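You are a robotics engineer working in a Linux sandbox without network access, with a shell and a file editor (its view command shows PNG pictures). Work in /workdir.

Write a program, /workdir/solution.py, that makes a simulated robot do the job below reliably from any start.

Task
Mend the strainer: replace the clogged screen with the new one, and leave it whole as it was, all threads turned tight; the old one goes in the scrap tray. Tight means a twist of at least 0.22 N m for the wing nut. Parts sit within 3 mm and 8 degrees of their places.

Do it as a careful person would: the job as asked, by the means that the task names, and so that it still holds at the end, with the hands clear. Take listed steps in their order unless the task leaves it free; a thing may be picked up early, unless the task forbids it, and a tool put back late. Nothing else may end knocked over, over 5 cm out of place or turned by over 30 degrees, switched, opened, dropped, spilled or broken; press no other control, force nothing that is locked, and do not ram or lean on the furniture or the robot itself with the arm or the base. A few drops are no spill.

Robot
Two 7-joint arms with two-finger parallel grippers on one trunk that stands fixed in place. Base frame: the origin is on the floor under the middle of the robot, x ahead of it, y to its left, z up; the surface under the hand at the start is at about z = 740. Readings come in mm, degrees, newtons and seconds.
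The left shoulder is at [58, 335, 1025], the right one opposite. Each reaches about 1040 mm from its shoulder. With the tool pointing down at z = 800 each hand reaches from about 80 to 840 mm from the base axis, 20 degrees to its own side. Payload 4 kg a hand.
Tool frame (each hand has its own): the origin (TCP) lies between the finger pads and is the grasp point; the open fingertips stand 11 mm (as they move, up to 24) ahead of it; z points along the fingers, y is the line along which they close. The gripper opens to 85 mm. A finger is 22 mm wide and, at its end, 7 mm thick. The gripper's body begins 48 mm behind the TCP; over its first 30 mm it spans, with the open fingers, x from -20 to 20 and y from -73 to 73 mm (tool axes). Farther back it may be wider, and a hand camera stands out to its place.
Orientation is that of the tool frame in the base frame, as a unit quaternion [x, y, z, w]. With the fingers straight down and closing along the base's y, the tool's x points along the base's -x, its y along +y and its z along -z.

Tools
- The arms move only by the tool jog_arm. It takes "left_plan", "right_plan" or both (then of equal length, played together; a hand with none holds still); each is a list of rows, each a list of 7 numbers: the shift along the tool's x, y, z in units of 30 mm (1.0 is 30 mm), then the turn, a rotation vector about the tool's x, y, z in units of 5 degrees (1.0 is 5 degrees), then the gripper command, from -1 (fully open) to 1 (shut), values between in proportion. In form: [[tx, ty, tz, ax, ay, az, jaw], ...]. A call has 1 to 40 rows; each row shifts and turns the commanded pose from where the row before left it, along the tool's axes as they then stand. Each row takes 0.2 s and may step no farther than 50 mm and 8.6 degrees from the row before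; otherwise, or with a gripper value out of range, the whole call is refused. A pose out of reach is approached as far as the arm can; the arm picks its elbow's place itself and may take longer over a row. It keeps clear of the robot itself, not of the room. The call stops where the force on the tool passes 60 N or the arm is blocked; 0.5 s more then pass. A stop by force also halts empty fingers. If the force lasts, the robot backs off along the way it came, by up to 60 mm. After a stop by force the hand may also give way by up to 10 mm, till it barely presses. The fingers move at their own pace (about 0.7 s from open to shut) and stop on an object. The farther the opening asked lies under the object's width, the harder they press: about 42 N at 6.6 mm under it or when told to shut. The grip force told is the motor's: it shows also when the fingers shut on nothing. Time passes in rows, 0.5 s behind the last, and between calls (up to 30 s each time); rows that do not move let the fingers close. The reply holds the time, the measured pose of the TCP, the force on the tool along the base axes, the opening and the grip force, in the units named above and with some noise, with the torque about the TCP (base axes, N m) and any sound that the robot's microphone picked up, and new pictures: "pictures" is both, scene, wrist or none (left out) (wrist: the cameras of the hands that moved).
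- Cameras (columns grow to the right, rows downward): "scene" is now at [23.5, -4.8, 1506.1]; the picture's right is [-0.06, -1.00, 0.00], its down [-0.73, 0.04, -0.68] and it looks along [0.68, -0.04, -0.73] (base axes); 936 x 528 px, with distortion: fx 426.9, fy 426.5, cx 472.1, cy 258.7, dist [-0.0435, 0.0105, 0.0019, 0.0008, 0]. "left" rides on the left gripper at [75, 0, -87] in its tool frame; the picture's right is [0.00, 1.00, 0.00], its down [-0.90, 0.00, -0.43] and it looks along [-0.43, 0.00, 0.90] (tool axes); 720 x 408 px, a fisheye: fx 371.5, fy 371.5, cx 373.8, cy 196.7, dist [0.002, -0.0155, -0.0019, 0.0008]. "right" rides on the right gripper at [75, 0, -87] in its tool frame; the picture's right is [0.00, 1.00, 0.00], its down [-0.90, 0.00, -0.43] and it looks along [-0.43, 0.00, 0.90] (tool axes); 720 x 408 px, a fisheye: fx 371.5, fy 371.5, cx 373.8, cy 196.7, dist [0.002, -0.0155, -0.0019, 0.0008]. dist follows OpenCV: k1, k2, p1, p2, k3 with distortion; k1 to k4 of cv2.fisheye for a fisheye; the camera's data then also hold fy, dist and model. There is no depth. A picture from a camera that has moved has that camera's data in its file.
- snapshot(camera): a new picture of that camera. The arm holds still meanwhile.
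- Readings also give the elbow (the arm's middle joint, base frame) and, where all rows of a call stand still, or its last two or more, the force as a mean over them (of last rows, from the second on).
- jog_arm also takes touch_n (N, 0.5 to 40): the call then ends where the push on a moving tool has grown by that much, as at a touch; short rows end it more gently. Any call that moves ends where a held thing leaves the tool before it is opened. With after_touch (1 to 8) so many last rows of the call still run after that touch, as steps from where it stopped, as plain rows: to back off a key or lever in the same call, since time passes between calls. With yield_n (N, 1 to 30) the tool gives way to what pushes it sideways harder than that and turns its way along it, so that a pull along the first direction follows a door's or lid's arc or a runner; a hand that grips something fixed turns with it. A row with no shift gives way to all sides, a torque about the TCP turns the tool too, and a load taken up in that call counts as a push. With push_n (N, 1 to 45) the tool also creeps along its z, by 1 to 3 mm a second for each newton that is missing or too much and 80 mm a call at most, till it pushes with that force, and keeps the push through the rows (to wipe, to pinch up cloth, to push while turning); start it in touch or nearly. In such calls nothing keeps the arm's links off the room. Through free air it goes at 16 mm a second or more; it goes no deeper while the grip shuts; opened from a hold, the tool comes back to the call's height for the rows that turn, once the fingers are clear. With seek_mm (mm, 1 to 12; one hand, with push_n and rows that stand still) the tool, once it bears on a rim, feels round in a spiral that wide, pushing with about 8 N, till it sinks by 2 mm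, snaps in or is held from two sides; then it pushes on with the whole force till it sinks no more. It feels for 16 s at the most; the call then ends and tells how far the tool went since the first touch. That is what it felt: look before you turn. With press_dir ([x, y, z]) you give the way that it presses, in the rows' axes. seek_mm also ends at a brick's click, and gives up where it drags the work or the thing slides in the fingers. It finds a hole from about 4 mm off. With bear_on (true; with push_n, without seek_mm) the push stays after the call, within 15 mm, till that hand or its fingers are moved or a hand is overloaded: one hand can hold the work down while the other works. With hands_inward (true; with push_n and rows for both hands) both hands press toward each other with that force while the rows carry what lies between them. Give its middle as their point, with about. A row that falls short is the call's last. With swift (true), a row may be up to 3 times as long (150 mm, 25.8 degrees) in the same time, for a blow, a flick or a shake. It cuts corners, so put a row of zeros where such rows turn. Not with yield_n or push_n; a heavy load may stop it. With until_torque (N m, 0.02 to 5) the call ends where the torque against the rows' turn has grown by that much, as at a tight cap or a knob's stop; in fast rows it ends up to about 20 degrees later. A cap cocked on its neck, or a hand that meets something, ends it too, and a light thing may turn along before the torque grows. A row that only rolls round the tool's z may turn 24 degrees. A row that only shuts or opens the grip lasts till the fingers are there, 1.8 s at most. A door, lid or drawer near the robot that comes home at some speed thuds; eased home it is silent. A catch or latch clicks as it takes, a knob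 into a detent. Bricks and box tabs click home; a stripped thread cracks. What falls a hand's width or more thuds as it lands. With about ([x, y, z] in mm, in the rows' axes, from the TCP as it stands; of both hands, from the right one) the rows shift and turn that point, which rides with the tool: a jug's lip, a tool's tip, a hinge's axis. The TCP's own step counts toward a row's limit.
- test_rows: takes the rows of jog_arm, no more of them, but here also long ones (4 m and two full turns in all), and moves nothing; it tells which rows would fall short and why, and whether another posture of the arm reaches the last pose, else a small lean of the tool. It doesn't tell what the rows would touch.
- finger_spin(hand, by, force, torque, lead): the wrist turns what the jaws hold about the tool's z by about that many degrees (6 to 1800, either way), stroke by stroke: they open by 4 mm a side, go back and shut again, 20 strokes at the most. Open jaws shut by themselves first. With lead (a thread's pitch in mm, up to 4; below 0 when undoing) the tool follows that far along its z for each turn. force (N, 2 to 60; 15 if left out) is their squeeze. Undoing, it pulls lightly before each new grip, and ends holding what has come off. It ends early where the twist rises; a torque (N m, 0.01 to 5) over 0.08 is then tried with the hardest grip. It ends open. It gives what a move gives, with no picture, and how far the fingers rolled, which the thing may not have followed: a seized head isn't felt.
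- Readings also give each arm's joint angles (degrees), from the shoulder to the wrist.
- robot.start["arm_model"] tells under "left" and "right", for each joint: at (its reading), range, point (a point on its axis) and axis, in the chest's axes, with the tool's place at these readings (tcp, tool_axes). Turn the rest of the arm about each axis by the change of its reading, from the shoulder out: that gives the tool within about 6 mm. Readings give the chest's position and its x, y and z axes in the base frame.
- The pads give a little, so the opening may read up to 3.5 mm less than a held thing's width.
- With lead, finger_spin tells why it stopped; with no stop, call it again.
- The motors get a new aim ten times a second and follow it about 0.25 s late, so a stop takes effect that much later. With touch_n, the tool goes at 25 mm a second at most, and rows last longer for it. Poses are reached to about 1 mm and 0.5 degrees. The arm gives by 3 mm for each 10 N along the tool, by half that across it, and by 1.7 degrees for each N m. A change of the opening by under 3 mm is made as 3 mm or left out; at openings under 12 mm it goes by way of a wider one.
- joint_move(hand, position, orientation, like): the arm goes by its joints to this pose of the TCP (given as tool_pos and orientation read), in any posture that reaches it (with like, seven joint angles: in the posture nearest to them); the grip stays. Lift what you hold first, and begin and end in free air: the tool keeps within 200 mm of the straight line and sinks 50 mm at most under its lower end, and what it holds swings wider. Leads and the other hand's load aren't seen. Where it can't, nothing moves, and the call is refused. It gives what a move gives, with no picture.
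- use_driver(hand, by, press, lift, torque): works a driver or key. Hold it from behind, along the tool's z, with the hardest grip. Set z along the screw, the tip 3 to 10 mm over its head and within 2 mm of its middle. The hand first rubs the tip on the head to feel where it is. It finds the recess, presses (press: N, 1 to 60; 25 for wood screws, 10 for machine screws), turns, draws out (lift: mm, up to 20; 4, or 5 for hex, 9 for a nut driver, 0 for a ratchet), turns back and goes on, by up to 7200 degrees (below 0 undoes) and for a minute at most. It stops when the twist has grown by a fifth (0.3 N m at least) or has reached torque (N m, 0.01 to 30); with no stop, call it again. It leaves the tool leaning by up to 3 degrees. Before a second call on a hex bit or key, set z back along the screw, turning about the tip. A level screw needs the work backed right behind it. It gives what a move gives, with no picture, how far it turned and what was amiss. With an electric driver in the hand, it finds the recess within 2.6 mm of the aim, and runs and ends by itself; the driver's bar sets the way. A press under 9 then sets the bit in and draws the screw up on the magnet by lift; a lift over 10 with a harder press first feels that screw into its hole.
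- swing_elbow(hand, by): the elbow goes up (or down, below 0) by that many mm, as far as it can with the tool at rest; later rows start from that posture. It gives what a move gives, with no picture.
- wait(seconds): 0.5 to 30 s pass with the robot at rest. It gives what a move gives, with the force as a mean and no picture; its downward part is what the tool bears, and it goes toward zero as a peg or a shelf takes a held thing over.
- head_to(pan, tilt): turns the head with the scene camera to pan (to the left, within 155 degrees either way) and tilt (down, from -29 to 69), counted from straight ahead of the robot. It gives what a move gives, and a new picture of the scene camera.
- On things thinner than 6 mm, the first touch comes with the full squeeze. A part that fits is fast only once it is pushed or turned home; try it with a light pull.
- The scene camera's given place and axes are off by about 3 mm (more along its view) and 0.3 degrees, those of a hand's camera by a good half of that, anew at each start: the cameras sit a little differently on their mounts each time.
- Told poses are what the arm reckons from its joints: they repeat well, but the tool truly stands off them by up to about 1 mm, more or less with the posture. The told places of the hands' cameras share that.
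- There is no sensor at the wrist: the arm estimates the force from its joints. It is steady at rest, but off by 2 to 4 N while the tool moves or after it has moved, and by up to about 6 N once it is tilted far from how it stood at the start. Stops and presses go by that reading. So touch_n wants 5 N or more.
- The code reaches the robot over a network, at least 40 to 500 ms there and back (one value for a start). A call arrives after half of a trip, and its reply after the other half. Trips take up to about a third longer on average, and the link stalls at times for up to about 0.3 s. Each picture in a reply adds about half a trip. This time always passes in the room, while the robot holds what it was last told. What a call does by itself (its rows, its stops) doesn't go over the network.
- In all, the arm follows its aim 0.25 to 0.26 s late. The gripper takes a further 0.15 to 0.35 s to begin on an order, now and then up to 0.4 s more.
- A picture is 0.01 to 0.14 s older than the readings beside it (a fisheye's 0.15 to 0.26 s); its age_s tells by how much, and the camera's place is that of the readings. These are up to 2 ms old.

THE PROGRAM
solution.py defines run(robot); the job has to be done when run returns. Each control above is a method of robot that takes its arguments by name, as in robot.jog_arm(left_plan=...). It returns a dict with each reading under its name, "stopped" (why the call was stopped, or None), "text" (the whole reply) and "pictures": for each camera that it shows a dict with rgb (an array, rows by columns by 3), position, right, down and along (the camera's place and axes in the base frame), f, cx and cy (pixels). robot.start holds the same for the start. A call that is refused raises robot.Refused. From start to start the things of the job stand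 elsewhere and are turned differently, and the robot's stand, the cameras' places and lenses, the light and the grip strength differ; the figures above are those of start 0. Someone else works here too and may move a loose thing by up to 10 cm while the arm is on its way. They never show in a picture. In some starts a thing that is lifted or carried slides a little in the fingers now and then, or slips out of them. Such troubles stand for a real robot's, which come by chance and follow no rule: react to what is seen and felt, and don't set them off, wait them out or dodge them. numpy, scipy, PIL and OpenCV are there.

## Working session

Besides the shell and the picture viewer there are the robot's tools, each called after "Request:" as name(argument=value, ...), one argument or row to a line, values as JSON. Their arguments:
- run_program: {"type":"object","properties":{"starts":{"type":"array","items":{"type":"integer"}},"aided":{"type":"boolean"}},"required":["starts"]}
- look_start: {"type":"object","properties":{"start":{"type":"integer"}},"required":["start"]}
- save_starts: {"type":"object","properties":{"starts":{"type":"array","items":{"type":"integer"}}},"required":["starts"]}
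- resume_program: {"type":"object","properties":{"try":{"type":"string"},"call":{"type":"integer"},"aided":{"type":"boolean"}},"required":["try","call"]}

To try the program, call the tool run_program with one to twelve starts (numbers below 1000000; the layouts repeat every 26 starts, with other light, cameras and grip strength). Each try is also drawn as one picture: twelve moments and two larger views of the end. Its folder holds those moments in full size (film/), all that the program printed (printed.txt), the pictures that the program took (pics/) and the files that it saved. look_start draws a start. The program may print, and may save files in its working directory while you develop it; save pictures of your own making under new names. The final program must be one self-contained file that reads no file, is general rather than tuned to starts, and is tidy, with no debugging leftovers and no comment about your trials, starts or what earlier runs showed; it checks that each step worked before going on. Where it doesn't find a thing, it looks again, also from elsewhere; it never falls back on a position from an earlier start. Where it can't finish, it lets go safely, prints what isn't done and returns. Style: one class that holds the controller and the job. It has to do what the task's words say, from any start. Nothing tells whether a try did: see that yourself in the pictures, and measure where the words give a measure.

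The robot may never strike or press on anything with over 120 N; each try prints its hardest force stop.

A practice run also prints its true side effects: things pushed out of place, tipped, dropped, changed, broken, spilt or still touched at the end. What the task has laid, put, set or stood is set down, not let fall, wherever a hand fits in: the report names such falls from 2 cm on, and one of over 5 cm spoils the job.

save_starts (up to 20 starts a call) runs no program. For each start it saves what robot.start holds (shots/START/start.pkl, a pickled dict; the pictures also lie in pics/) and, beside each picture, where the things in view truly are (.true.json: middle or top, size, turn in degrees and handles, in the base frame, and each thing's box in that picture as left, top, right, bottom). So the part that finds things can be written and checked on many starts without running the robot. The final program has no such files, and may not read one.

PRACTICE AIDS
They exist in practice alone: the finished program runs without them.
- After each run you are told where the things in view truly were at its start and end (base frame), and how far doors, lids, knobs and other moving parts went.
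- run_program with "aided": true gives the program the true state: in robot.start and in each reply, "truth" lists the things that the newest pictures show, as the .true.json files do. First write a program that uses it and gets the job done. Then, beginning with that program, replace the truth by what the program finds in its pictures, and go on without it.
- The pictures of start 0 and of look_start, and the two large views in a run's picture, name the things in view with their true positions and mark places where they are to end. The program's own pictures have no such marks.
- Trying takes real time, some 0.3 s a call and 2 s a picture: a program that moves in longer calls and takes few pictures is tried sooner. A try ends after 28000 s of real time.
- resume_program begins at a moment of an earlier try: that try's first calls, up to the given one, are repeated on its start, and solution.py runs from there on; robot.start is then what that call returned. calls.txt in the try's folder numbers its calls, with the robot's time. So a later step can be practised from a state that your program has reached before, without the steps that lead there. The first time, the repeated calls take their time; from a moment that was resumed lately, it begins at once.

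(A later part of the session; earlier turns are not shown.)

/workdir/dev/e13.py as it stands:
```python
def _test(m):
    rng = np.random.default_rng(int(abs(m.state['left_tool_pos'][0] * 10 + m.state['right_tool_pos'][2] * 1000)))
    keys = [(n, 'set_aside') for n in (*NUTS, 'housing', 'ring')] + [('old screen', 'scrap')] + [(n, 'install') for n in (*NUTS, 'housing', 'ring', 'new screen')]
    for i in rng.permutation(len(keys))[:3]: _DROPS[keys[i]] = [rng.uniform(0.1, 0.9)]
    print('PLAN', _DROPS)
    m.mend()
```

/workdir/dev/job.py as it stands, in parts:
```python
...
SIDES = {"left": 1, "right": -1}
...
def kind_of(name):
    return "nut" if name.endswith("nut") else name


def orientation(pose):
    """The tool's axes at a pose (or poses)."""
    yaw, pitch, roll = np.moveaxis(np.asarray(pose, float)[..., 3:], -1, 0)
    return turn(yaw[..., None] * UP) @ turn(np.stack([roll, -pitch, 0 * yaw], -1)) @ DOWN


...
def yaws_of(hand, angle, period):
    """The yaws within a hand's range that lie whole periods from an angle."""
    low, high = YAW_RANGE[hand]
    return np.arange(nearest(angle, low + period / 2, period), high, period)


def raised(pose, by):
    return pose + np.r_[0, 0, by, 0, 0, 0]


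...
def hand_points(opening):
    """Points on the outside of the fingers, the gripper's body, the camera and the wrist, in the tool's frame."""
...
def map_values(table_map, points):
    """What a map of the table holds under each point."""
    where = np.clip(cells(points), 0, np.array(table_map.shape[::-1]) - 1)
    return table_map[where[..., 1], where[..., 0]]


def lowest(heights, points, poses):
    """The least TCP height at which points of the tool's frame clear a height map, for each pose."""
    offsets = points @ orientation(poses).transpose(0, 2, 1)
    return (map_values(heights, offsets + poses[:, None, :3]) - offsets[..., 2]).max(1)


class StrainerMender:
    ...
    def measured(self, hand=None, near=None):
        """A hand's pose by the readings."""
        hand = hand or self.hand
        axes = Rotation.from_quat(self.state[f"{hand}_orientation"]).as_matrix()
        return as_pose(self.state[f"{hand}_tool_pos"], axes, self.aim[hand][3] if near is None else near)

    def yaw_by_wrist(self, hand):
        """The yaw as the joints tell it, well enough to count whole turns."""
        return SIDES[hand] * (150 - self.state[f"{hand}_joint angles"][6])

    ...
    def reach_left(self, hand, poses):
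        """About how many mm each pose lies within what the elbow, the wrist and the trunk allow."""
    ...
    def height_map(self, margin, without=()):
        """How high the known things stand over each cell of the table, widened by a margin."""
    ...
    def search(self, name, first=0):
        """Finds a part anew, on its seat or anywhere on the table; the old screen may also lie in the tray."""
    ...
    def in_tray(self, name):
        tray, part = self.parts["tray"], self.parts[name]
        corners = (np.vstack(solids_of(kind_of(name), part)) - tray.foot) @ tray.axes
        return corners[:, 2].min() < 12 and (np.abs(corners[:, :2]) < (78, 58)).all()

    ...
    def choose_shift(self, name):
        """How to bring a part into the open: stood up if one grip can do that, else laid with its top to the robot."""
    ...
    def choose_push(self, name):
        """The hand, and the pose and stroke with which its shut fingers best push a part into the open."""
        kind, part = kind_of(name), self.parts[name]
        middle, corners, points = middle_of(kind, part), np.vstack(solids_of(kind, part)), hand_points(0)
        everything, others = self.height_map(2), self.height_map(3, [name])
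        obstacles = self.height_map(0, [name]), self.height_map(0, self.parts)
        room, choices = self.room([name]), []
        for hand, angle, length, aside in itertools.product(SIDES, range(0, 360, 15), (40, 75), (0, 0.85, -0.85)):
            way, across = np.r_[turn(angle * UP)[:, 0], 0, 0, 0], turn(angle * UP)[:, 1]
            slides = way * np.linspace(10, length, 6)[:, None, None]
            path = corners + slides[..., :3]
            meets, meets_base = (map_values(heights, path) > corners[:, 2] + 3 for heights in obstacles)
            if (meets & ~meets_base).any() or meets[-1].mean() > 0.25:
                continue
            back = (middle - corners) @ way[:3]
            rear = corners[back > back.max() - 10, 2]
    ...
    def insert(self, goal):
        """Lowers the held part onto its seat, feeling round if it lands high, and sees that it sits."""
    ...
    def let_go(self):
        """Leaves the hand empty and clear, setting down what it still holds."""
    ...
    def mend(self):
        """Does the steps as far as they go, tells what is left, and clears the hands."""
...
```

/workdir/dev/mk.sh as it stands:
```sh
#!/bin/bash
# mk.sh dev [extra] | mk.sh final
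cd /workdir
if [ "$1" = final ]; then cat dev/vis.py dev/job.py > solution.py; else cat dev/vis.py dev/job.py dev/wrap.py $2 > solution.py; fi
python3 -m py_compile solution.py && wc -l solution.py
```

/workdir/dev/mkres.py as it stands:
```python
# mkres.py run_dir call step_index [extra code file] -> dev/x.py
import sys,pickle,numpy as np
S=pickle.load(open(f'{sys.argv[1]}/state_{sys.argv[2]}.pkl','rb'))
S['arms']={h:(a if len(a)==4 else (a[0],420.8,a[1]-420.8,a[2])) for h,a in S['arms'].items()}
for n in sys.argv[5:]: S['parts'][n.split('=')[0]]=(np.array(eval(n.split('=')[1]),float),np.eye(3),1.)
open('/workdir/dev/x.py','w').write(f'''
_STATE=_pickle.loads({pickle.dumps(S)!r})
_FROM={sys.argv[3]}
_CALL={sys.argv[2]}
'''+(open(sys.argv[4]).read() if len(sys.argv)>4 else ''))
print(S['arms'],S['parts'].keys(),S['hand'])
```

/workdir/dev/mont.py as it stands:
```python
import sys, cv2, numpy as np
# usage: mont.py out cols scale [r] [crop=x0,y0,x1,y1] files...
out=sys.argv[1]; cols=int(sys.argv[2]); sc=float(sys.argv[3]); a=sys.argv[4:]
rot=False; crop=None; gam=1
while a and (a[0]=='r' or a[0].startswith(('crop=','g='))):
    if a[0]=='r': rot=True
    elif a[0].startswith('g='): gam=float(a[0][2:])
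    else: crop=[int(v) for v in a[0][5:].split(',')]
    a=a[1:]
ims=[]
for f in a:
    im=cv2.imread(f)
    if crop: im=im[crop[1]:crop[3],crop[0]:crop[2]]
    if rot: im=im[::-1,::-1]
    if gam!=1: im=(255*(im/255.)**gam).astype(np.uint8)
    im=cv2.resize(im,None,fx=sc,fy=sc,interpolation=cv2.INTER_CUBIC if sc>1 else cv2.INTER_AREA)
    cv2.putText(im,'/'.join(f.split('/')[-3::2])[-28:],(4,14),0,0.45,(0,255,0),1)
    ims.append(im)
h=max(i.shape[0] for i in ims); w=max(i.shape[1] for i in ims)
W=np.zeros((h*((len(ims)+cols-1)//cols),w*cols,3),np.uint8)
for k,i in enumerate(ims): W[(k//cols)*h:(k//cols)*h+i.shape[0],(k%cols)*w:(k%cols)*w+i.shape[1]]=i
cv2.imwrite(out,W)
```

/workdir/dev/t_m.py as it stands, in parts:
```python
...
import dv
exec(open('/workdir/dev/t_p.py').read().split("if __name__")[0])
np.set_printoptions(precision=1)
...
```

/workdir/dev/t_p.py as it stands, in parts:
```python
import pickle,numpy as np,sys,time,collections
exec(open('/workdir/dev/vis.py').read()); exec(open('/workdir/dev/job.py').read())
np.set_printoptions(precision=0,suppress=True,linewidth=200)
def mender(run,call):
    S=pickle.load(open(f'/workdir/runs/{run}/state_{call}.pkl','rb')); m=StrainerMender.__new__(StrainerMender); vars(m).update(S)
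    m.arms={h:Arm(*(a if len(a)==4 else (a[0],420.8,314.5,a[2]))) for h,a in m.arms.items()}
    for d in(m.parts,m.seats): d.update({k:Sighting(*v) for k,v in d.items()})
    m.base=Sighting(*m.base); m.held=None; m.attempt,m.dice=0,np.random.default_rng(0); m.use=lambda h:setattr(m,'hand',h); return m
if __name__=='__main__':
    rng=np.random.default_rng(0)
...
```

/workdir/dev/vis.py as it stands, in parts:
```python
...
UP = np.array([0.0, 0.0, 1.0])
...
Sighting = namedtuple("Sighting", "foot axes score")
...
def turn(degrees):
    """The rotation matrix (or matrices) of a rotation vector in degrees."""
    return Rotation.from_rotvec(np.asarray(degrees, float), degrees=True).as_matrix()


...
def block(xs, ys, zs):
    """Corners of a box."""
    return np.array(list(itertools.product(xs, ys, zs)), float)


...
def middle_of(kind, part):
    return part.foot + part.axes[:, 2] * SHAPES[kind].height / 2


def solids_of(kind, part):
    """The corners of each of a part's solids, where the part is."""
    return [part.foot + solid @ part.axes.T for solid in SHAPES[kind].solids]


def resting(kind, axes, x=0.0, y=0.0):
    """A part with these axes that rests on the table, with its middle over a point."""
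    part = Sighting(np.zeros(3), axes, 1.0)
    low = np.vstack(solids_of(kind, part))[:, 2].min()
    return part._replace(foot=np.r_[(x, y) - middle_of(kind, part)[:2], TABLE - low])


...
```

```bash
cd /workdir; cat > dev/t_v.py <<'E'
import sys; sys.path.insert(0,'/workdir/dev')
from t_p import *
m=mender('037_start168',557); name='right nut'
ax=turn(98*UP)@turn((93,0,0)); m.parts[name]=Sighting(np.array([611.1,-92.6,749.5])-6*ax[:,2],ax,1)
print({k:v.foot for k,v in m.parts.items()})
self=m
kind, part = kind_of(name), self.parts[name]
middle, corners, points = middle_of(kind, part), np.vstack(solids_of(kind, part)), hand_points(0)
print(corners.min(0),corners.max(0))
everything, others = self.height_map(2), self.height_map(3, [name])
obstacles = self.height_map(0, [name]), self.height_map(0, self.parts)
for hand, angle, length, aside in itertools.product(['right'], range(0, 360, 15), (40,), (0.85, -0.85)):
    way, across = np.r_[turn(angle * UP)[:, 0], 0, 0, 0], turn(angle * UP)[:, 1]
    slides = way * np.linspace(10, length, 6)[:, None, None]
    path = corners + slides[..., :3]
    meets, meets_base = (map_values(heights, path) > corners[:, 2] + 3 for heights in obstacles)
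    if (meets & ~meets_base).any() or meets[-1].mean() > 0.25: continue
    back = (middle - corners) @ way[:3]
    rear = corners[back > back.max() - 10, 2]
    tip_limit = rear.min() + max(5.0, 0.55 * min(np.ptp(rear), 40))
    behind = back.max() + np.arange(-20, 36, 6)
    backs, yaws, pitches = block(behind, yaws_of(hand, angle, 90), (-30, -15, 0, 15, 30)).T
    target = middle + aside * np.ptp(corners @ across) / 2 * across
    poses = np.column_stack([target - backs[:, None] * way[:3], yaws, pitches, 0 * yaws])
    poses[:, 2] = 2 + np.max([lowest(everything, points, poses)] + [lowest(others, points, poses + slide) for slide in slides], 0)
    tips = poses[:, 2] + (points @ orientation(poses)[:, 2].T).min(0)
    spare = np.min([self.reach_left(hand, raised(poses + slide, up)) for slide in slides[::5] for up in (0, 130)], 0)
    i=np.argmin(tips+1000*(spare<5)); print(angle,aside,round(tip_limit),round(tips[i]),poses[i],round(tips.min()))
E
python3 dev/t_v.py; python3 dev/mont.py v/a.png 2 1 runs/037_start168/mine/108.jpg runs/037_start168/mine/109.jpg
```

```text
{'tray': array([ 679., -271.,  740.]), 'ring': array([630., -11., 865.]), 'old screen': array([ 678., -270.,  744.]), 'right nut': array([605., -93., 750.]), 'left nut': array([630.,  51., 902.]), 'new screen': array([630., -11., 789.]), 'housing': array([630., -12., 789.])}
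[ 604. -113.  740.] [632. -69. 759.]
150 0.85 751 758 [ 655. -138.  784. -300.   15.   -0.] 758
150 -0.85 751 901 [ 672. -108.  927. -210.  -30.   -0.] 901
165 0.85 751 783 [ 611. -112.  809. -285.   30.   -0.] 783
165 -0.85 751 921 [ 620.  -76.  947. -285.   15.   -0.] 911
180 0.85 751 783 [ 612. -111.  809. -270.   30.   -0.] 783
180 -0.85 751 907 [ 612.  -74.  933. -270.  -15.   -0.] 901
195 0.85 751 788 [ 616. -111.  815. -255.   30.   -0.] 788
195 -0.85 751 892 [ 606.  -74.  918. -255.  -15.   -0.] 892
210 0.85 751 861 [ 624. -107.  887. -240.   30.   -0.] 861
210 -0.85 751 884 [ 605.  -74.  910. -240.  -30.   -0.] 884
225 0.85 751 894 [ 628. -100.  918. -315.    0.   -0.] 894
225 -0.85 751 897 [ 604.  -76.  923. -225.   15.   -0.] 897
240 0.85 751 909 [ 628.  -94.  933. -210.    0.   -0.] 897
240 -0.85 751 884 [ 601.  -79.  910. -300.   30.   -0.] 884
255 0.85 751 909 [ 626.  -90.  933. -195.    0.   -0.] 901
255 -0.85 751 864 [ 599.  -83.  890. -195.  -15.   -0.] 864
270 0.85 751 906 [ 623.  -89.  932. -180.  -30.   -0.] 901
270 -0.85 751 811 [599. -89. 837.   0.  15.   0.] 811
285 0.85 751 911 [ 622.  -89.  937. -255.  -30.   -0.] 910
285 -0.85 751 799 [ 600.  -95.  825. -165.  -30.   -0.] 799
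300 0.85 751 911 [ 625.  -87.  937. -240.  -30.   -0.] 910
300 -0.85 751 795 [ 600. -102.  821. -150.  -30.   -0.] 795
315 0.85 751 911 [ 627.  -86.  937. -225.  -30.   -0.] 911
315 -0.85 751 783 [ 605. -108.  809. -315.   30.   -0.] 783
330 0.85 751 921 [ 628.  -82.  947. -300.   15.   -0.] 911
330 -0.85 751 783 [ 611. -112.  809. -300.   30.   -0.] 783
345 0.85 751 906 [ 574.  -64.  932. -105.  -30.   -0.] 901
345 -0.85 751 783 [ 611. -112.  809. -285.   30.   -0.] 783
```

View /workdir/v/a.png

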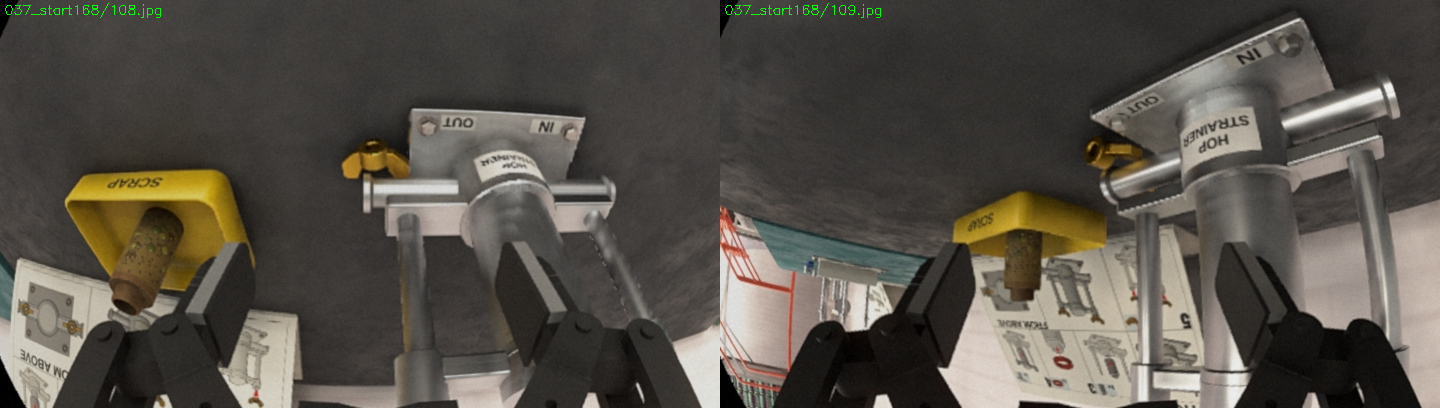

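```bash
cd /workdir; sed -i 's/(-30, -15, 0, 15, 30)).T/(-55, -45, -30, -15, 0, 15, 30, 45)).T/' dev/t_v.py; python3 dev/t_v.py | awk '$4<790'
```

```text
{'tray': array([ 679., -271.,  740.]), 'ring': array([630., -11., 865.]), 'old screen': array([ 678., -270.,  744.]), 'right nut': array([605., -93., 750.]), 'left nut': array([630.,  51., 902.]), 'new screen': array([630., -11., 789.]), 'housing': array([630., -12., 789.])}
[ 604. -113.  740.] [632. -69. 759.]
150 0.85 751 758 [ 655. -138.  784. -300.   15.   -0.] 754
165 0.85 751 783 [ 611. -112.  809. -285.   30.   -0.] 783
180 0.85 751 776 [ 612. -111.  800.    0.   45.    0.] 776
195 0.85 751 778 [ 616. -111.  803. -165.  -45.   -0.] 778
300 -0.85 751 768 [ 600. -102.  791.  -60.  -55.   -0.] 768
315 -0.85 751 783 [ 605. -108.  809. -315.   30.   -0.] 778
330 -0.85 751 755 [ 564.  -85.  777. -210.  -55.   -0.] 755
345 -0.85 751 753 [565. -99. 778. -15.  45.  -0.] 753
```

```bash
cd /workdir; cat > dev/t_u.py <<'E'
import pickle,numpy as np,sys,time,collections
src=open('/workdir/dev/t_p.py').read().split("if __name__")[0]
job=open('/workdir/dev/job.py').read()
if sys.argv[1]=='a': job=job.replace('(0, 0.85, -0.85)','(0,)')
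if sys.argv[1]=='b': job=job.replace('(0, 0.85, -0.85)','(0,)').replace('(-30, -15, 0, 15, 30)','range(-45,46,15)')
if sys.argv[1]=='d': job=job.replace('(-30, -15, 0, 15, 30)','range(-45,46,15)')
exec(src.replace("open('/workdir/dev/job.py').read()","job"))
rng=np.random.default_rng(5); out=''
m=mender('037_start164',203); C=collections.Counter(); name='left nut'; m.parts.pop('housing')
for i in range(30):
    while True:
        own=np.r_[rng.uniform(-100,100),rng.uniform(-62,62),0]; xy=(m.base.foot+m.base.axes@own)[:2]
        p=resting('nut',turn(rng.uniform(0,360)*UP)@turn((rng.choice([0,118,118,90]),0,0)),*xy)
        c=(np.vstack(solids_of('nut',p))-m.base.foot)@m.base.axes
        gap=np.hypot(*np.maximum(0,abs(c[:,:2])-(58,44)).T).min()
        if 0<gap<6: break
    m.parts[name]=p; c=m.choose_shift(name); q=None if c else m.choose_push(name)
    out+='s' if c else 'P' if q else 'X'
print(sys.argv[1],out,out.count('X'))
E
export OMP_NUM_THREADS=1; (python3 dev/t_u.py a; python3 dev/t_u.py c) & (python3 dev/t_u.py b; python3 dev/t_u.py d) & wait
```

```text
a XsXPsXPsssXXXsPXPsPXPPsPssPsPX 9
b XsXPsXPsssXXXsPXPsPXPPsPssPsPX 9
c PsXPsXPsssPPPsPXPsPXPPsPssPsPP 4
d PsXPsXPsssPPPsPPPsPXPPsPssPsPP 3
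```

```bash
cd /workdir; python3 - <<'E'
p='dev/job.py'; s=open(p).read()
s=s.replace("yaws_of(hand, angle, 90), (-30, -15, 0, 15, 30)).T","yaws_of(hand, angle, 90), range(-45, 46, 15)).T")
open(p,'w').write(s)
E
awk 'length>120' dev/job.py; ls runs/037_start163/state_*; cat dev/e15.py; grep -n "^STATE" runs/037_start163/log.txt; sed -n '333,338p' runs/037_start163/calls.txt | cut -c1-150
```

```text
runs/037_start163/state_130.pkl
runs/037_start163/state_216.pkl
runs/037_start163/state_261.pkl
runs/037_start163/state_322.pkl
runs/037_start163/state_34.pkl
runs/037_start163/state_513.pkl
def _test(m):
    print('EXP', m.state['left_joint angles'], m.state['right_joint angles'])
    m.prepare()
52:STATE 34
156:STATE 130
250:STATE 216
334:STATE 261
449:STATE 322
794:STATE 513
333 790.3 s jog_arm
334 791.9 s jog_arm
335 797.3 s jog_arm
336 798.2 s jog_arm
337 799.5 s jog_arm
338 802.8 s jog_arm
```

```bash
cd /workdir; cat > dev/e16.py <<'E'
_CALL=335
def _test(m):
    m.hand='right'
    for h in SIDES: m.aim[h]=m.measured(h,m.yaw_by_wrist(h))
    m.opening['right']=60
    m.parts['old screen']=Sighting(np.array([666.,-153,850]),np.eye(3),1.)
    m.let_go(); m.search('old screen'); print('INTRAY', m.in_tray('old screen'))
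    m.mend()
E
python3 dev/mkres.py runs/037_start163 322 3 dev/e16.py; dev/mk.sh dev dev/x.py
```

```text
{'left': (array([  60. ,  330. , 1024.9]), np.float64(420.799085075051), np.float64(314.4338086147862), np.float64(309.50003231017604)), 'right': (array([  60. , -330. , 1024.9]), np.float64(420.8083768177625), np.float64(314.3834283164429), np.float64(309.50006462034867))} dict_keys(['tray', 'old screen', 'left nut', 'right nut', 'new screen', 'housing', 'ring']) right
1570 solution.py
```

Request:
resume_program(
  try="037_start163",
  call=335,
  aided=true,
)

```text
start 163: the program ran to its end; ended at 1529 s after 318 calls; force stops 0; side effects: strainer old was dropped, not set down; picture: runs/038_start163/film.png
truly, at the start (base frame, mm): new screen middle [677.0, 262.0, 783.0], turned 170.0 degrees; strainer housing middle [630.0, 90.0, 847.0], turned -90.0 degrees; wing nut middle [630.0, 152.0, 914.0], turned -90.0 degrees; wing nut middle [630.0, 28.0, 914.0], turned -90.0 degrees; scrap tray top [680.0, -170.0, 744.0], turned -90.0 degrees
truly, at the end (base frame, mm): strainer housing middle [631.0, 90.0, 847.0], turned -90.0 degrees; wing nut middle [630.0, 152.0, 914.0], turned 66.0 degrees; wing nut middle [630.0, 28.0, 914.0], turned -119.0 degrees; clogged screen middle [675.0, -184.0, 763.0], turned 54.0 degrees; scrap tray top [680.0, -171.0, 744.0], turned -90.0 degrees
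```

```bash
cd /workdir; grep -E "INTRAY|Trouble" runs/038_start163/log.txt; dev/mk.sh dev dev/e13.py
```

```text
INTRAY True
1564 solution.py
```

Request:
run_program(
  starts=[173,174,175,176,177,178,179,180,181,182,183,184],
  aided=true,
)

```text
start 173: the program ran to its end; ended at 2368 s after 578 calls; force stops 0; side effects: strainer screen on the floor; picture: runs/039_start173/film.png
truly, at the start (base frame, mm): new screen middle [505.0, 130.0, 783.0], turned -58.0 degrees; strainer housing middle [630.0, 40.0, 847.0], turned -90.0 degrees; wing nut middle [630.0, 102.0, 914.0], turned -90.0 degrees; wing nut middle [630.0, -22.0, 914.0], turned -90.0 degrees; scrap tray top [680.0, -220.0, 744.0], turned -90.0 degrees
truly, at the end (base frame, mm): screen gasket middle [490.0, 9.0, 744.0], turned -91.0 degrees; strainer housing middle [460.0, -259.0, 795.0], turned -89.0 degrees; wing nut middle [550.0, 250.0, 752.0], turned -46.0 degrees; wing nut middle [532.0, -100.0, 752.0], turned -62.0 degrees; clogged screen middle [679.0, -219.0, 787.0], turned -84.0 degrees; scrap tray top [680.0, -220.0, 744.0], turned -90.0 degrees
Trouble with the left nut: stopped in row 20 (left hand): the held thing left the tool; th
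Trouble with the new screen: it was not found.
Trouble with the new screen: it was not found.
Trouble with the new screen: it was not found.

start 174: the program ran to its end; ended at 1551 s after 565 calls; force stops 0; side effects: none; picture: runs/039_start174/film.png
truly, at the start (base frame, mm): new screen middle [600.0, -6.0, 783.0], turned -61.0 degrees; strainer housing middle [680.0, -60.0, 847.0], turned -90.0 degrees; wing nut middle [680.0, 2.0, 914.0], turned -90.0 degrees; wing nut middle [680.0, -122.0, 914.0], turned -90.0 degrees; scrap tray top [730.0, -320.0, 744.0], turned -90.0 degrees
truly, at the end (base frame, mm): strainer housing middle [680.0, -61.0, 847.0], turned -90.0 degrees; wing nut middle [680.0, 2.0, 914.0], turned 64.0 degrees; wing nut middle [680.0, -122.0, 914.0], turned -118.0 degrees; clogged screen middle [729.0, -320.0, 787.0], turned -89.0 degrees; scrap tray top [730.0, -320.0, 744.0], turned -90.0 degrees

start 175: the program ran to its end; ended at 2517 s after 606 calls; force stops 0; side effects: none; picture: runs/039_start175/film.png
truly, at the start (base frame, mm): new screen middle [610.0, 316.0, 783.0], turned 76.0 degrees; strainer housing middle [630.0, 90.0, 847.0], turned -90.0 degrees; wing nut middle [630.0, 152.0, 914.0], turned -90.0 degrees; wing nut middle [630.0, 28.0, 914.0], turned -90.0 degrees; scrap tray top [680.0, -170.0, 744.0], turned -90.0 degrees; scrap tray middle [680.0, -170.0, 757.0], turned -90.0 degrees
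truly, at the end (base frame, mm): new screen middle [549.0, 400.0, 783.0], turned 127.0 degrees; screen gasket middle [490.0, 271.0, 744.0], turned -90.0 degrees; strainer housing middle [420.0, 90.0, 795.0], turned -90.0 degrees; wing nut middle [577.0, 186.0, 752.0], turned 15.0 degrees; wing nut middle [519.0, -60.0, 752.0], turned -91.0 degrees; clogged screen middle [680.0, -169.0, 787.0], turned -93.0 degrees; scrap tray top [680.0, -170.0, 744.0], turned -90.0 degrees
Trouble with the new screen: it is not seen where it was put.
Trouble with the new screen: it was not found.
Trouble with the new screen: it was not found.
Trouble with the new screen: it was not found.

start 176: the program ran to its end; ended at 1253 s after 607 calls; force stops 0; side effects: none; picture: runs/039_start176/film.png
truly, at the start (base frame, mm): new screen middle [520.0, 83.0, 783.0], turned 142.0 degrees; strainer housing middle [630.0, 90.0, 847.0], turned -90.0 degrees; wing nut middle [630.0, 152.0, 914.0], turned -90.0 degrees; wing nut middle [630.0, 28.0, 914.0], turned -90.0 degrees; scrap tray top [598.0, -56.0, 744.0], turned -35.0 degrees; scrap tray middle [598.0, -56.0, 757.0], turned -35.0 degrees
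truly, at the end (base frame, mm): strainer housing middle [630.0, 90.0, 847.0], turned -90.0 degrees; wing nut middle [630.0, 152.0, 914.0], turned -117.0 degrees; wing nut middle [630.0, 28.0, 914.0], turned -118.0 degrees; clogged screen middle [599.0, -57.0, 787.0], turned 20.0 degrees; scrap tray top [598.0, -56.0, 744.0], turned -35.0 degrees

start 177: the program ran to its end; ended at 1521 s after 615 calls; force stops 0; side effects: none; picture: runs/039_start177/film.png
truly, at the start (base frame, mm): new screen middle [589.0, 233.0, 783.0], turned -140.0 degrees; strainer housing middle [680.0, 90.0, 847.0], turned -90.0 degrees; wing nut middle [680.0, 152.0, 914.0], turned -90.0 degrees; wing nut middle [680.0, 28.0, 914.0], turned -90.0 degrees; scrap tray top [694.0, -70.0, 744.0], turned -20.0 degrees; scrap tray middle [694.0, -70.0, 757.0], turned -20.0 degrees
truly, at the end (base frame, mm): strainer housing middle [679.0, 90.0, 847.0], turned -90.0 degrees; wing nut middle [680.0, 152.0, 914.0], turned -118.0 degrees; wing nut middle [680.0, 28.0, 914.0], turned -117.0 degrees; clogged screen middle [694.0, -70.0, 787.0], turned -65.0 degrees; scrap tray top [694.0, -70.0, 744.0], turned -20.0 degrees

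start 178: the program ran to its end; ended at 1530 s after 646 calls; force stops 0; side effects: none; picture: runs/039_start178/film.png
truly, at the start (base frame, mm): new screen middle [741.0, 102.0, 783.0], turned -164.0 degrees; strainer housing middle [630.0, -10.0, 847.0], turned -90.0 degrees; wing nut middle [630.0, 52.0, 914.0], turned -90.0 degrees; wing nut middle [630.0, -72.0, 914.0], turned -90.0 degrees; scrap tray top [680.0, -270.0, 744.0], turned -90.0 degrees
truly, at the end (base frame, mm): strainer housing middle [630.0, -10.0, 847.0], turned -91.0 degrees; wing nut middle [630.0, 52.0, 914.0], turned 63.0 degrees; wing nut middle [630.0, -72.0, 914.0], turned 63.0 degrees; clogged screen middle [682.0, -271.0, 787.0], turned 90.0 degrees; scrap tray top [680.0, -270.0, 744.0], turned -90.0 degrees

start 179: the program ran to its end; ended at 912 s after 324 calls; force stops 0; side effects: strainer old on the floor; strainer gasket on the floor; picture: runs/039_start179/film.png
truly, at the start (base frame, mm): new screen middle [763.0, 140.0, 783.0], turned -61.0 degrees; strainer housing middle [680.0, 240.0, 847.0], turned -90.0 degrees; wing nut middle [680.0, 302.0, 914.0], turned -90.0 degrees; wing nut middle [680.0, 178.0, 914.0], turned -90.0 degrees; scrap tray top [730.0, -20.0, 744.0], turned -90.0 degrees
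truly, at the end (base frame, mm): new screen middle [763.0, 140.0, 783.0], turned -61.0 degrees; screen gasket middle [69.0, 1175.0, 4.0], turned 30.0 degrees; strainer housing middle [434.0, 244.0, 795.0], turned -46.0 degrees; wing nut middle [559.0, 392.0, 752.0], turned -48.0 degrees; wing nut middle [549.0, 109.0, 752.0], turned -91.0 degrees; scrap tray top [730.0, -20.0, 744.0], turned -90.0 degrees; fill tube middle [585.0, -790.0, 828.0], turned -90.0 degrees
Trouble with the ring: it is not where it was.
Trouble with the ring: it was not found.
Trouble with the ring: it was not found.
Trouble with the ring: it was not found.

start 180: the program ran to its end; ended at 1214 s after 542 calls; force stops 0; side effects: none; picture: runs/039_start180/film.png
truly, at the start (base frame, mm): new screen middle [642.0, 323.0, 783.0], turned -91.0 degrees; strainer housing middle [680.0, 140.0, 847.0], turned -90.0 degrees; wing nut middle [680.0, 202.0, 914.0], turned -90.0 degrees; wing nut middle [680.0, 78.0, 914.0], turned -90.0 degrees; scrap tray top [730.0, -120.0, 744.0], turned -90.0 degrees
truly, at the end (base frame, mm): strainer housing middle [680.0, 140.0, 847.0], turned -90.0 degrees; wing nut middle [680.0, 202.0, 914.0], turned -120.0 degrees; wing nut middle [680.0, 78.0, 914.0], turned -120.0 degrees; clogged screen middle [729.0, -120.0, 787.0], turned -97.0 degrees; scrap tray top [730.0, -120.0, 744.0], turned -90.0 degrees

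start 181: the program ran to its end; ended at 1510 s after 635 calls; force stops 0; side effects: none; picture: runs/039_start181/film.png
truly, at the start (base frame, mm): new screen middle [518.0, 64.0, 783.0], turned -42.0 degrees; strainer housing middle [630.0, -10.0, 847.0], turned -90.0 degrees; wing nut middle [630.0, 52.0, 914.0], turned -90.0 degrees; wing nut middle [630.0, -72.0, 914.0], turned -90.0 degrees; scrap tray top [680.0, -270.0, 744.0], turned -90.0 degrees
truly, at the end (base frame, mm): strainer housing middle [630.0, -11.0, 847.0], turned -90.0 degrees; wing nut middle [630.0, 52.0, 914.0], turned -120.0 degrees; wing nut middle [630.0, -72.0, 914.0], turned -121.0 degrees; clogged screen middle [680.0, -270.0, 787.0], turned -90.0 degrees; scrap tray top [680.0, -270.0, 744.0], turned -90.0 degrees
Trouble with the housing: stopped in row 9 (right hand): the held thing left the tool; the
Trouble with the housing: stopped in row 9 (right hand): the held thing left the tool; the

start 182: the program ran to its end; ended at 1433 s after 430 calls; force stops 0; side effects: strainer old was dropped, not set down; picture: runs/039_start182/film.png
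truly, at the start (base frame, mm): new screen middle [575.0, 32.0, 783.0], turned 59.0 degrees; strainer housing middle [680.0, 40.0, 847.0], turned -90.0 degrees; wing nut middle [680.0, 102.0, 914.0], turned -90.0 degrees; wing nut middle [680.0, -22.0, 914.0], turned -90.0 degrees; scrap tray top [730.0, -220.0, 744.0], turned -90.0 degrees
truly, at the end (base frame, mm): new screen middle [575.0, 32.0, 783.0], turned 59.0 degrees; screen gasket middle [461.0, 89.0, 744.0], turned -90.0 degrees; strainer housing middle [546.0, 368.0, 795.0], turned 13.0 degrees; wing nut middle [561.0, 113.0, 752.0], turned -97.0 degrees; wing nut middle [550.0, -101.0, 752.0], turned -90.0 degrees; clogged screen middle [683.0, -161.0, 818.0], turned -96.0 degrees; scrap tray top [730.0, -220.0, 744.0], turned -90.0 degrees
Trouble with the old screen: it was not found.
Trouble with the old screen: it was not found.
Trouble with the old screen: it was not found.
Not done: scrap the old screen, fit the new screen, fit the ring, fit the housing, screw o

start 183: the program ran to its end; ended at 1530 s after 630 calls; force stops 0; side effects: none; picture: runs/039_start183/film.png
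truly, at the start (base frame, mm): new screen middle [502.0, 215.0, 783.0], turned 39.0 degrees; strainer housing middle [630.0, -10.0, 847.0], turned -90.0 degrees; wing nut middle [630.0, 52.0, 914.0], turned -90.0 degrees; wing nut middle [630.0, -72.0, 914.0], turned -90.0 degrees; scrap tray top [684.0, -151.0, 744.0], turned -163.0 degrees
truly, at the end (base frame, mm): strainer housing middle [630.0, -11.0, 847.0], turned -90.0 degrees; wing nut middle [630.0, 52.0, 914.0], turned -129.0 degrees; wing nut middle [630.0, -72.0, 914.0], turned 60.0 degrees; clogged screen middle [683.0, -151.0, 787.0], turned -91.0 degrees; scrap tray top [684.0, -151.0, 744.0], turned -163.0 degrees

start 184: the program ran to its end; ended at 1524 s after 613 calls; force stops 0; side effects: none; picture: runs/039_start184/film.png
truly, at the start (base frame, mm): new screen middle [509.0, 27.0, 783.0], turned -159.0 degrees; strainer housing middle [630.0, -10.0, 847.0], turned -90.0 degrees; wing nut middle [630.0, 52.0, 914.0], turned -90.0 degrees; wing nut middle [630.0, -72.0, 914.0], turned -90.0 degrees; scrap tray top [680.0, -270.0, 744.0], turned -90.0 degrees
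truly, at the end (base frame, mm): strainer housing middle [630.0, -10.0, 847.0], turned -90.0 degrees; wing nut middle [630.0, 52.0, 914.0], turned -120.0 degrees; wing nut middle [630.0, -72.0, 914.0], turned -118.0 degrees; clogged screen middle [679.0, -271.0, 787.0], turned -89.0 degrees; scrap tray top [680.0, -270.0, 744.0], turned -90.0 degrees
```

```bash
cd /workdir; for s in 173 175 179 182; do R=runs/039_start$s; echo "=== $s"; grep -nE 'PLAN|DROP|Trouble|Not done|^AT|EXAM' $R/log.txt | cut -c1-170 | awk '{k=$0; sub(/^[0-9]+:/,"",k)} k!=p{print} {p=k}' | grep -vE "AT #[0-9]+ wing nut" | head -34; done
```

```text
=== 173
1:PLAN {('housing', 'install'): [0.4215837500345505], ('new screen', 'install'): [0.4381767758803571], ('right nut', 'set_aside'): [0.6499141802000622]}
7:AT #3 new screen [505.0, 130.0, 783.0] yaw -58.0 tilt 0
10:AT #3 strainer housing [630.0, 40.0, 847.0] yaw -90.0 tilt 0
15:AT #6 scrap tray [680.0, -220.0, 757.0] yaw -90.0 tilt 0
21:AT #12 leaflet [910.0, -255.0, 873.0] yaw -95.0 tilt 0
45:EXAM new screen 0.80 [505.  130.1 783.5] t0 h0 T=[505.0, 130.0, 783.0] z[740.0, 827.0] yaw -58.0 tilt 0
135:Trouble with the left nut: stopped in row 20 (left hand): the held thing left the tool; the commanded pose is now the measured one.
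153:EXAM left nut 0.71 [606.4 244.6 749.5] t90 h-91 T=[601.0, 245.0, 749.0] z[734.0, 764.0] yaw -89.0 tilt 90
187:EXAM left nut 0.70 [549.2 249.4 746. ] t0 h134 T=[550.0, 250.0, 752.0] z[740.0, 764.0] yaw -46.0 tilt 0
274:DROP ('right nut', 'set_aside') 18 28
277:Trouble with the right nut: practice drop.
295:EXAM right nut 0.75 [531.7 -99.8 746. ] t0 h118 T=[532.0, -100.0, 752.0] z[740.0, 764.0] yaw -62.0 tilt 0
321:AT #242 strainer housing [460.0, -259.0, 795.0] yaw -89.0 tilt 0
322:AT #242 clogged screen [630.0, 40.0, 835.0] yaw -90.0 tilt 0
332:AT #244 screen gasket [630.0, 40.0, 871.0] yaw -90.0 tilt 0
349:AT #258 screen gasket [489.0, 10.0, 744.0] yaw -91.0 tilt 0
368:AT #270 clogged screen [679.0, -222.0, 901.0] yaw -85.0 tilt 1
376:AT #276 clogged screen [679.0, -219.0, 787.0] yaw -84.0 tilt 0
395:DROP ('new screen', 'install') 5 13
398:Trouble with the new screen: practice drop.
407:AT #294 new screen [125.0, -539.0, 20.0] yaw 138.0 tilt 90
420:EXAM new screen none 
594:Trouble with the new screen: it was not found.
612:EXAM new screen none 
778:Trouble with the new screen: it was not found.
795:EXAM new screen none 
967:Trouble with the new screen: it was not found.
969:Not done: fit the new screen, fit the ring, fit the housing, screw on the left nut, screw on the right nut, retighten the left nut, retighten the right nut.
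=== 175
1:PLAN {('right nut', 'install'): [0.8120313292350266], ('left nut', 'set_aside'): [0.3516223762245534], ('new screen', 'install'): [0.8332931141265205]}
9:AT #5 strainer housing [630.0, 90.0, 847.0] yaw -90.0 tilt 0
10:AT #5 new screen [610.0, 316.0, 783.0] yaw 76.0 tilt 0
17:AT #8 scrap tray [680.0, -170.0, 757.0] yaw -90.0 tilt 0
23:AT #14 leaflet [860.0, -283.0, 873.0] yaw -93.0 tilt 0
46:EXAM new screen 0.69 [609.8 316.5 783.5] t0 h0 T=[610.0, 316.0, 783.0] z[740.0, 827.0] yaw 76.0 tilt 0
136:DROP ('left nut', 'set_aside') 10 30
139:Trouble with the left nut: practice drop.
162:EXAM left nut 0.80 [576.9 186.1 746. ] t0 h15 T=[577.0, 186.0, 752.0] z[740.0, 764.0] yaw 15.0 tilt 0
285:AT #232 strainer housing [420.0, 90.0, 795.0] yaw -90.0 tilt 0
286:AT #232 clogged screen [630.0, 90.0, 835.0] yaw -90.0 tilt 0
287:AT #232 screen gasket [630.0, 90.0, 871.0] yaw -90.0 tilt 0
313:AT #248 screen gasket [490.0, 271.0, 744.0] yaw -90.0 tilt 0
335:AT #263 clogged screen [680.0, -174.0, 905.0] yaw -93.0 tilt 0
344:AT #270 clogged screen [680.0, -169.0, 787.0] yaw -93.0 tilt 0
362:DROP ('new screen', 'install') 18 22
365:Trouble with the new screen: practice drop.
374:AT #287 new screen [559.0, 124.0, 764.0] yaw 107.0 tilt 99
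389:EXAM new screen 0.60 [564.5 125.2 759.4] t90 h-73 T=[559.0, 124.0, 764.0] z[734.0, 794.0] yaw 107.0 tilt 99
415:AT #310 new screen [544.0, 399.0, 760.0] yaw 107.0 tilt 90
425:EXAM new screen 0.66 [554.9 402.4 759.4] t90 h106 T=[544.0, 399.0, 760.0] z[737.0, 782.0] yaw 107.0 tilt 90
450:AT #328 new screen [549.0, 400.0, 783.0] yaw 127.0 tilt 180
458:EXAM new screen none T=[549.0, 400.0, 783.0] z[740.0, 827.0] yaw 127.0 tilt 180
460:Trouble with the new screen: it is not seen where it was put.
476:EXAM new screen none T=[549.0, 400.0, 783.0] z[740.0, 827.0] yaw 127.0 tilt 180
650:Trouble with the new screen: it was not found.
668:EXAM new screen none T=[549.0, 400.0, 783.0] z[740.0, 827.0] yaw 127.0 tilt 180
839:Trouble with the new screen: it was not found.
855:EXAM new screen none T=[549.0, 400.0, 783.0] z[740.0, 827.0] yaw 127.0 tilt 180
1032:Trouble with the new screen: it was not found.
1034:Not done: fit the new screen, fit the ring, fit the housing, screw on the left nut, screw on the right nut, retighten the left nut, retighten the right nut.
=== 179
1:PLAN {('housing', 'install'): [0.8118582484931633], ('ring', 'set_aside'): [0.4141506222247203], ('housing', 'set_aside'): [0.1822298226010818]}
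11:AT #5 strainer housing [680.0, 240.0, 847.0] yaw -90.0 tilt 0
12:AT #5 new screen [763.0, 140.0, 783.0] yaw -61.0 tilt 0
13:AT #5 fill tube [585.0, -790.0, 828.0] yaw -90.0 tilt 0
23:AT #14 leaflet [932.0, 1.0, 873.0] yaw -91.0 tilt 0
24:AT #14 scrap tray [730.0, -20.0, 757.0] yaw -90.0 tilt 0
41:EXAM new screen none T=[763.0, 140.0, 783.0] z[740.0, 827.0] yaw -61.0 tilt 0
53:EXAM new screen 0.62 [762.3 140.5 783.5] t0 h0 T=[763.0, 140.0, 783.0] z[740.0, 827.0] yaw -61.0 tilt 0
264:DROP ('housing', 'set_aside') 2 16
267:Trouble with the housing: practice drop.
275:AT #225 strainer housing [571.0, 244.0, 766.0] yaw -92.0 tilt 89
276:AT #225 clogged screen [584.0, 244.0, 763.0] yaw -92.0 tilt 89
290:EXAM housing 0.53 [570.8 245.2 766.8] t87 h-91 T=[571.0, 244.0, 766.0] z[725.0, 806.0] yaw -92.0 tilt 89
317:AT #248 strainer housing [434.0, 244.0, 795.0] yaw -46.0 tilt 0
319:AT #248 clogged screen [-134.0, 948.0, 20.0] yaw -15.0 tilt 90
320:AT #248 screen gasket [69.0, 1175.0, 4.0] yaw 30.0 tilt 0
330:EXAM housing 0.67 [433.6 244.2 795. ] t0 h135 T=[434.0, 244.0, 795.0] z[740.0, 850.0] yaw -46.0 tilt 0
341:Trouble with the ring: it is not where it was.
368:Trouble with the ring: it was not found.
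424:Not done: set aside the ring, scrap the old screen, fit the new screen, fit the ring, fit the housing, screw on the left nut, screw on the right nut, retighten the le
=== 182
1:PLAN {('old screen', 'scrap'): [0.7779012430674885], ('housing', 'set_aside'): [0.6936516743485001], ('housing', 'install'): [0.4762766694612205]}
7:AT #3 strainer housing [680.0, 40.0, 847.0] yaw -90.0 tilt 0
8:AT #3 new screen [575.0, 32.0, 783.0] yaw 59.0 tilt 0
15:AT #6 scrap tray [730.0, -220.0, 757.0] yaw -90.0 tilt 0
21:AT #12 leaflet [972.0, -155.0, 873.0] yaw -90.0 tilt 0
44:EXAM new screen 0.76 [574.2  31.8 783.5] t0 h0 T=[575.0, 32.0, 783.0] z[740.0, 827.0] yaw 59.0 tilt 0
242:DROP ('housing', 'set_aside') 18 26
245:Trouble with the housing: practice drop.
250:AT #204 clogged screen [680.0, 40.0, 835.0] yaw -90.0 tilt 0
252:AT #204 strainer housing [627.0, 543.0, 766.0] yaw 28.0 tilt 89
253:AT #204 screen gasket [680.0, 40.0, 871.0] yaw -90.0 tilt 0
266:EXAM housing 0.56 [627.7 543.2 766.3] t89 h27 T=[627.0, 543.0, 766.0] z[725.0, 807.0] yaw 28.0 tilt 89
292:AT #225 strainer housing [546.0, 368.0, 795.0] yaw 13.0 tilt 0
302:EXAM housing 0.47 [545.4 368.3 795. ] t0 h13 T=[546.0, 368.0, 795.0] z[740.0, 851.0] yaw 13.0 tilt 0
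328:AT #246 screen gasket [461.0, 89.0, 744.0] yaw -90.0 tilt 0
344:DROP ('old screen', 'scrap') 20 26
347:Trouble with the old screen: practice drop.
353:AT #259 clogged screen [683.0, -161.0, 818.0] yaw -96.0 tilt 0
364:EXAM old screen none T=[683.0, -161.0, 818.0] z[775.0, 862.0] yaw -96.0 tilt 0
441:Trouble with the old screen: it was not found.
461:EXAM old screen none T=[683.0, -161.0, 818.0] z[775.0, 862.0] yaw -96.0 tilt 0
562:Trouble with the old screen: it was not found.
580:EXAM old screen none T=[683.0, -161.0, 818.0] z[775.0, 862.0] yaw -96.0 tilt 0
673:Trouble with the old screen: it was not found.
675:Not done: scrap the old screen, fit the new screen, fit the ring, fit the housing, screw on the left nut, screw on the right nut, retighten the left nut, retighten th
```

```bash
cd /workdir; R=runs/039_start175; sed -n 374,460p $R/log.txt | grep -E "SCAN|LOOSE|EXAM|->|^AT" | cut -c1-260
```

```text
AT #287 new screen [559.0, 124.0, 764.0] yaw 107.0 tilt 99
SCAN pic 57 new screen 0.78*0.85@[569 128 759]t90h109 0.62*0.71@[584 132 759]t90h108 0.53*0.76@[645  42 759]t90h-10 0.48*0.83@[552 122 759]t90h-72 T=[559.0, 124.0, 764.0] z[734.0, 794.0] yaw 107.0 tilt 99
SCAN pic 59 new screen 0.75*0.92@[565 125 759]t90h-73 0.61*0.78@[581 130 759]t90h106 0.40*0.77@[562  99 759]t90h22 0.36*0.75@[551 121 759]t90h106 T=[559.0, 124.0, 764.0] z[734.0, 794.0] yaw 107.0 tilt 99
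LOOSE new screen 0.75->0.60 mid=[564. 125. 759.] tilt=90 h=-73 xz=0.00
LOOSE new screen 0.75->0.60 mid=[564. 125. 759.] tilt=90 h=-73 xz=0.00
SCAN pic 59 new screen 0.56*0.97@[554 122 759]t90h-73 0.53*0.87@[570 127 759]t90h106 0.48*0.81@[554 123 759]t90h109 0.38*0.80@[532 116 759]t90h-75 T=[559.0, 124.0, 764.0] z[734.0, 794.0] yaw 107.0 tilt 99
LOOSE new screen 0.56->0.46 mid=[554. 122. 759.] tilt=90 h=-74 xz=0.00
LOOSE new screen 0.53->0.53 mid=[570. 127. 759.] tilt=90 h=106 xz=0.00
EXAM new screen 0.60 [564.5 125.2 759.4] t90 h-73 T=[559.0, 124.0, 764.0] z[734.0, 794.0] yaw 107.0 tilt 99
   -> [591.7 412.7 759.4]
   -> [591.7 412.7 759.4]
   -> left 38.5 [553.5 122.  768.1  16.6   0.    0. ] [591.7 412.7 759.4] 90 [16.6  0.   0. ]
AT #310 new screen [544.0, 399.0, 760.0] yaw 107.0 tilt 90
SCAN pic 61 new screen 0.74*1.00@[543 399 759]t90h-74 0.69*1.00@[554 402 759]t90h105 0.53*0.88@[569 406 759]t90h106 0.47*0.76@[566 405 759]t90h-73 T=[544.0, 399.0, 760.0] z[737.0, 782.0] yaw 107.0 tilt 90
LOOSE new screen 0.74->0.63 mid=[545. 399. 759.] tilt=90 h=-74 xz=0.00
LOOSE new screen 0.69->0.66 mid=[555. 402. 759.] tilt=90 h=106 xz=0.00
SCAN pic 61 new screen 0.67*1.00@[557 403 759]t90h107 0.61*1.00@[545 400 759]t90h-73 0.41*0.89@[583 412 759]t90h109 0.32*0.89@[558 421 759]t90h72 T=[544.0, 399.0, 760.0] z[737.0, 782.0] yaw 107.0 tilt 90
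LOOSE new screen 0.67->0.66 mid=[555. 402. 759.] tilt=90 h=106 xz=0.00
LOOSE new screen 0.67->0.66 mid=[555. 402. 759.] tilt=90 h=106 xz=0.00
EXAM new screen 0.66 [554.9 402.4 759.4] t90 h106 T=[544.0, 399.0, 760.0] z[737.0, 782.0] yaw 107.0 tilt 90
   -> [508.2 388.1 759.4]
   -> [358.2 358.1 759.4]
   -> left 38.5 [570.2 406.9 767.  196.3  30.    0. ] [550.  400.3 740. ] 0 [226.3 -60.    0. ]
AT #328 new screen [549.0, 400.0, 783.0] yaw 127.0 tilt 180
SCAN pic 63 new screen 0.49*0.81@[583 405 759]t90h98 0.48*0.81@[575 404 759]t90h-82 0.43*0.79@[553 400 784]t0h0 0.43*0.77@[575 397 759]t90h-98 T=[549.0, 400.0, 783.0] z[740.0, 827.0] yaw 127.0 tilt 180
LOOSE new screen 0.49->0.31 mid=[583. 406. 759.] tilt=90 h=98 xz=0.00
LOOSE new screen 0.48->0.24 mid=[569. 403. 759.] tilt=90 h=-84 xz=0.00
SCAN pic 63 new screen 0.49*0.86@[559 412 784]t0h0 0.61*0.67@[581 438 759]t90h141 0.30*0.90@[540 391 784]t0h0 0.35*0.74@[566 419 759]t90h139 T=[549.0, 400.0, 783.0] z[740.0, 827.0] yaw 127.0 tilt 180
LOOSE new screen 0.49->0.44 mid=[551. 403. 786.] tilt=10 h=-0 xz=0.15
LOOSE new screen 0.61->0.39 mid=[568. 424. 771.] tilt=90 h=139 xz=-0.00
EXAM new screen none T=[549.0, 400.0, 783.0] z[740.0, 827.0] yaw 127.0 tilt 180
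```

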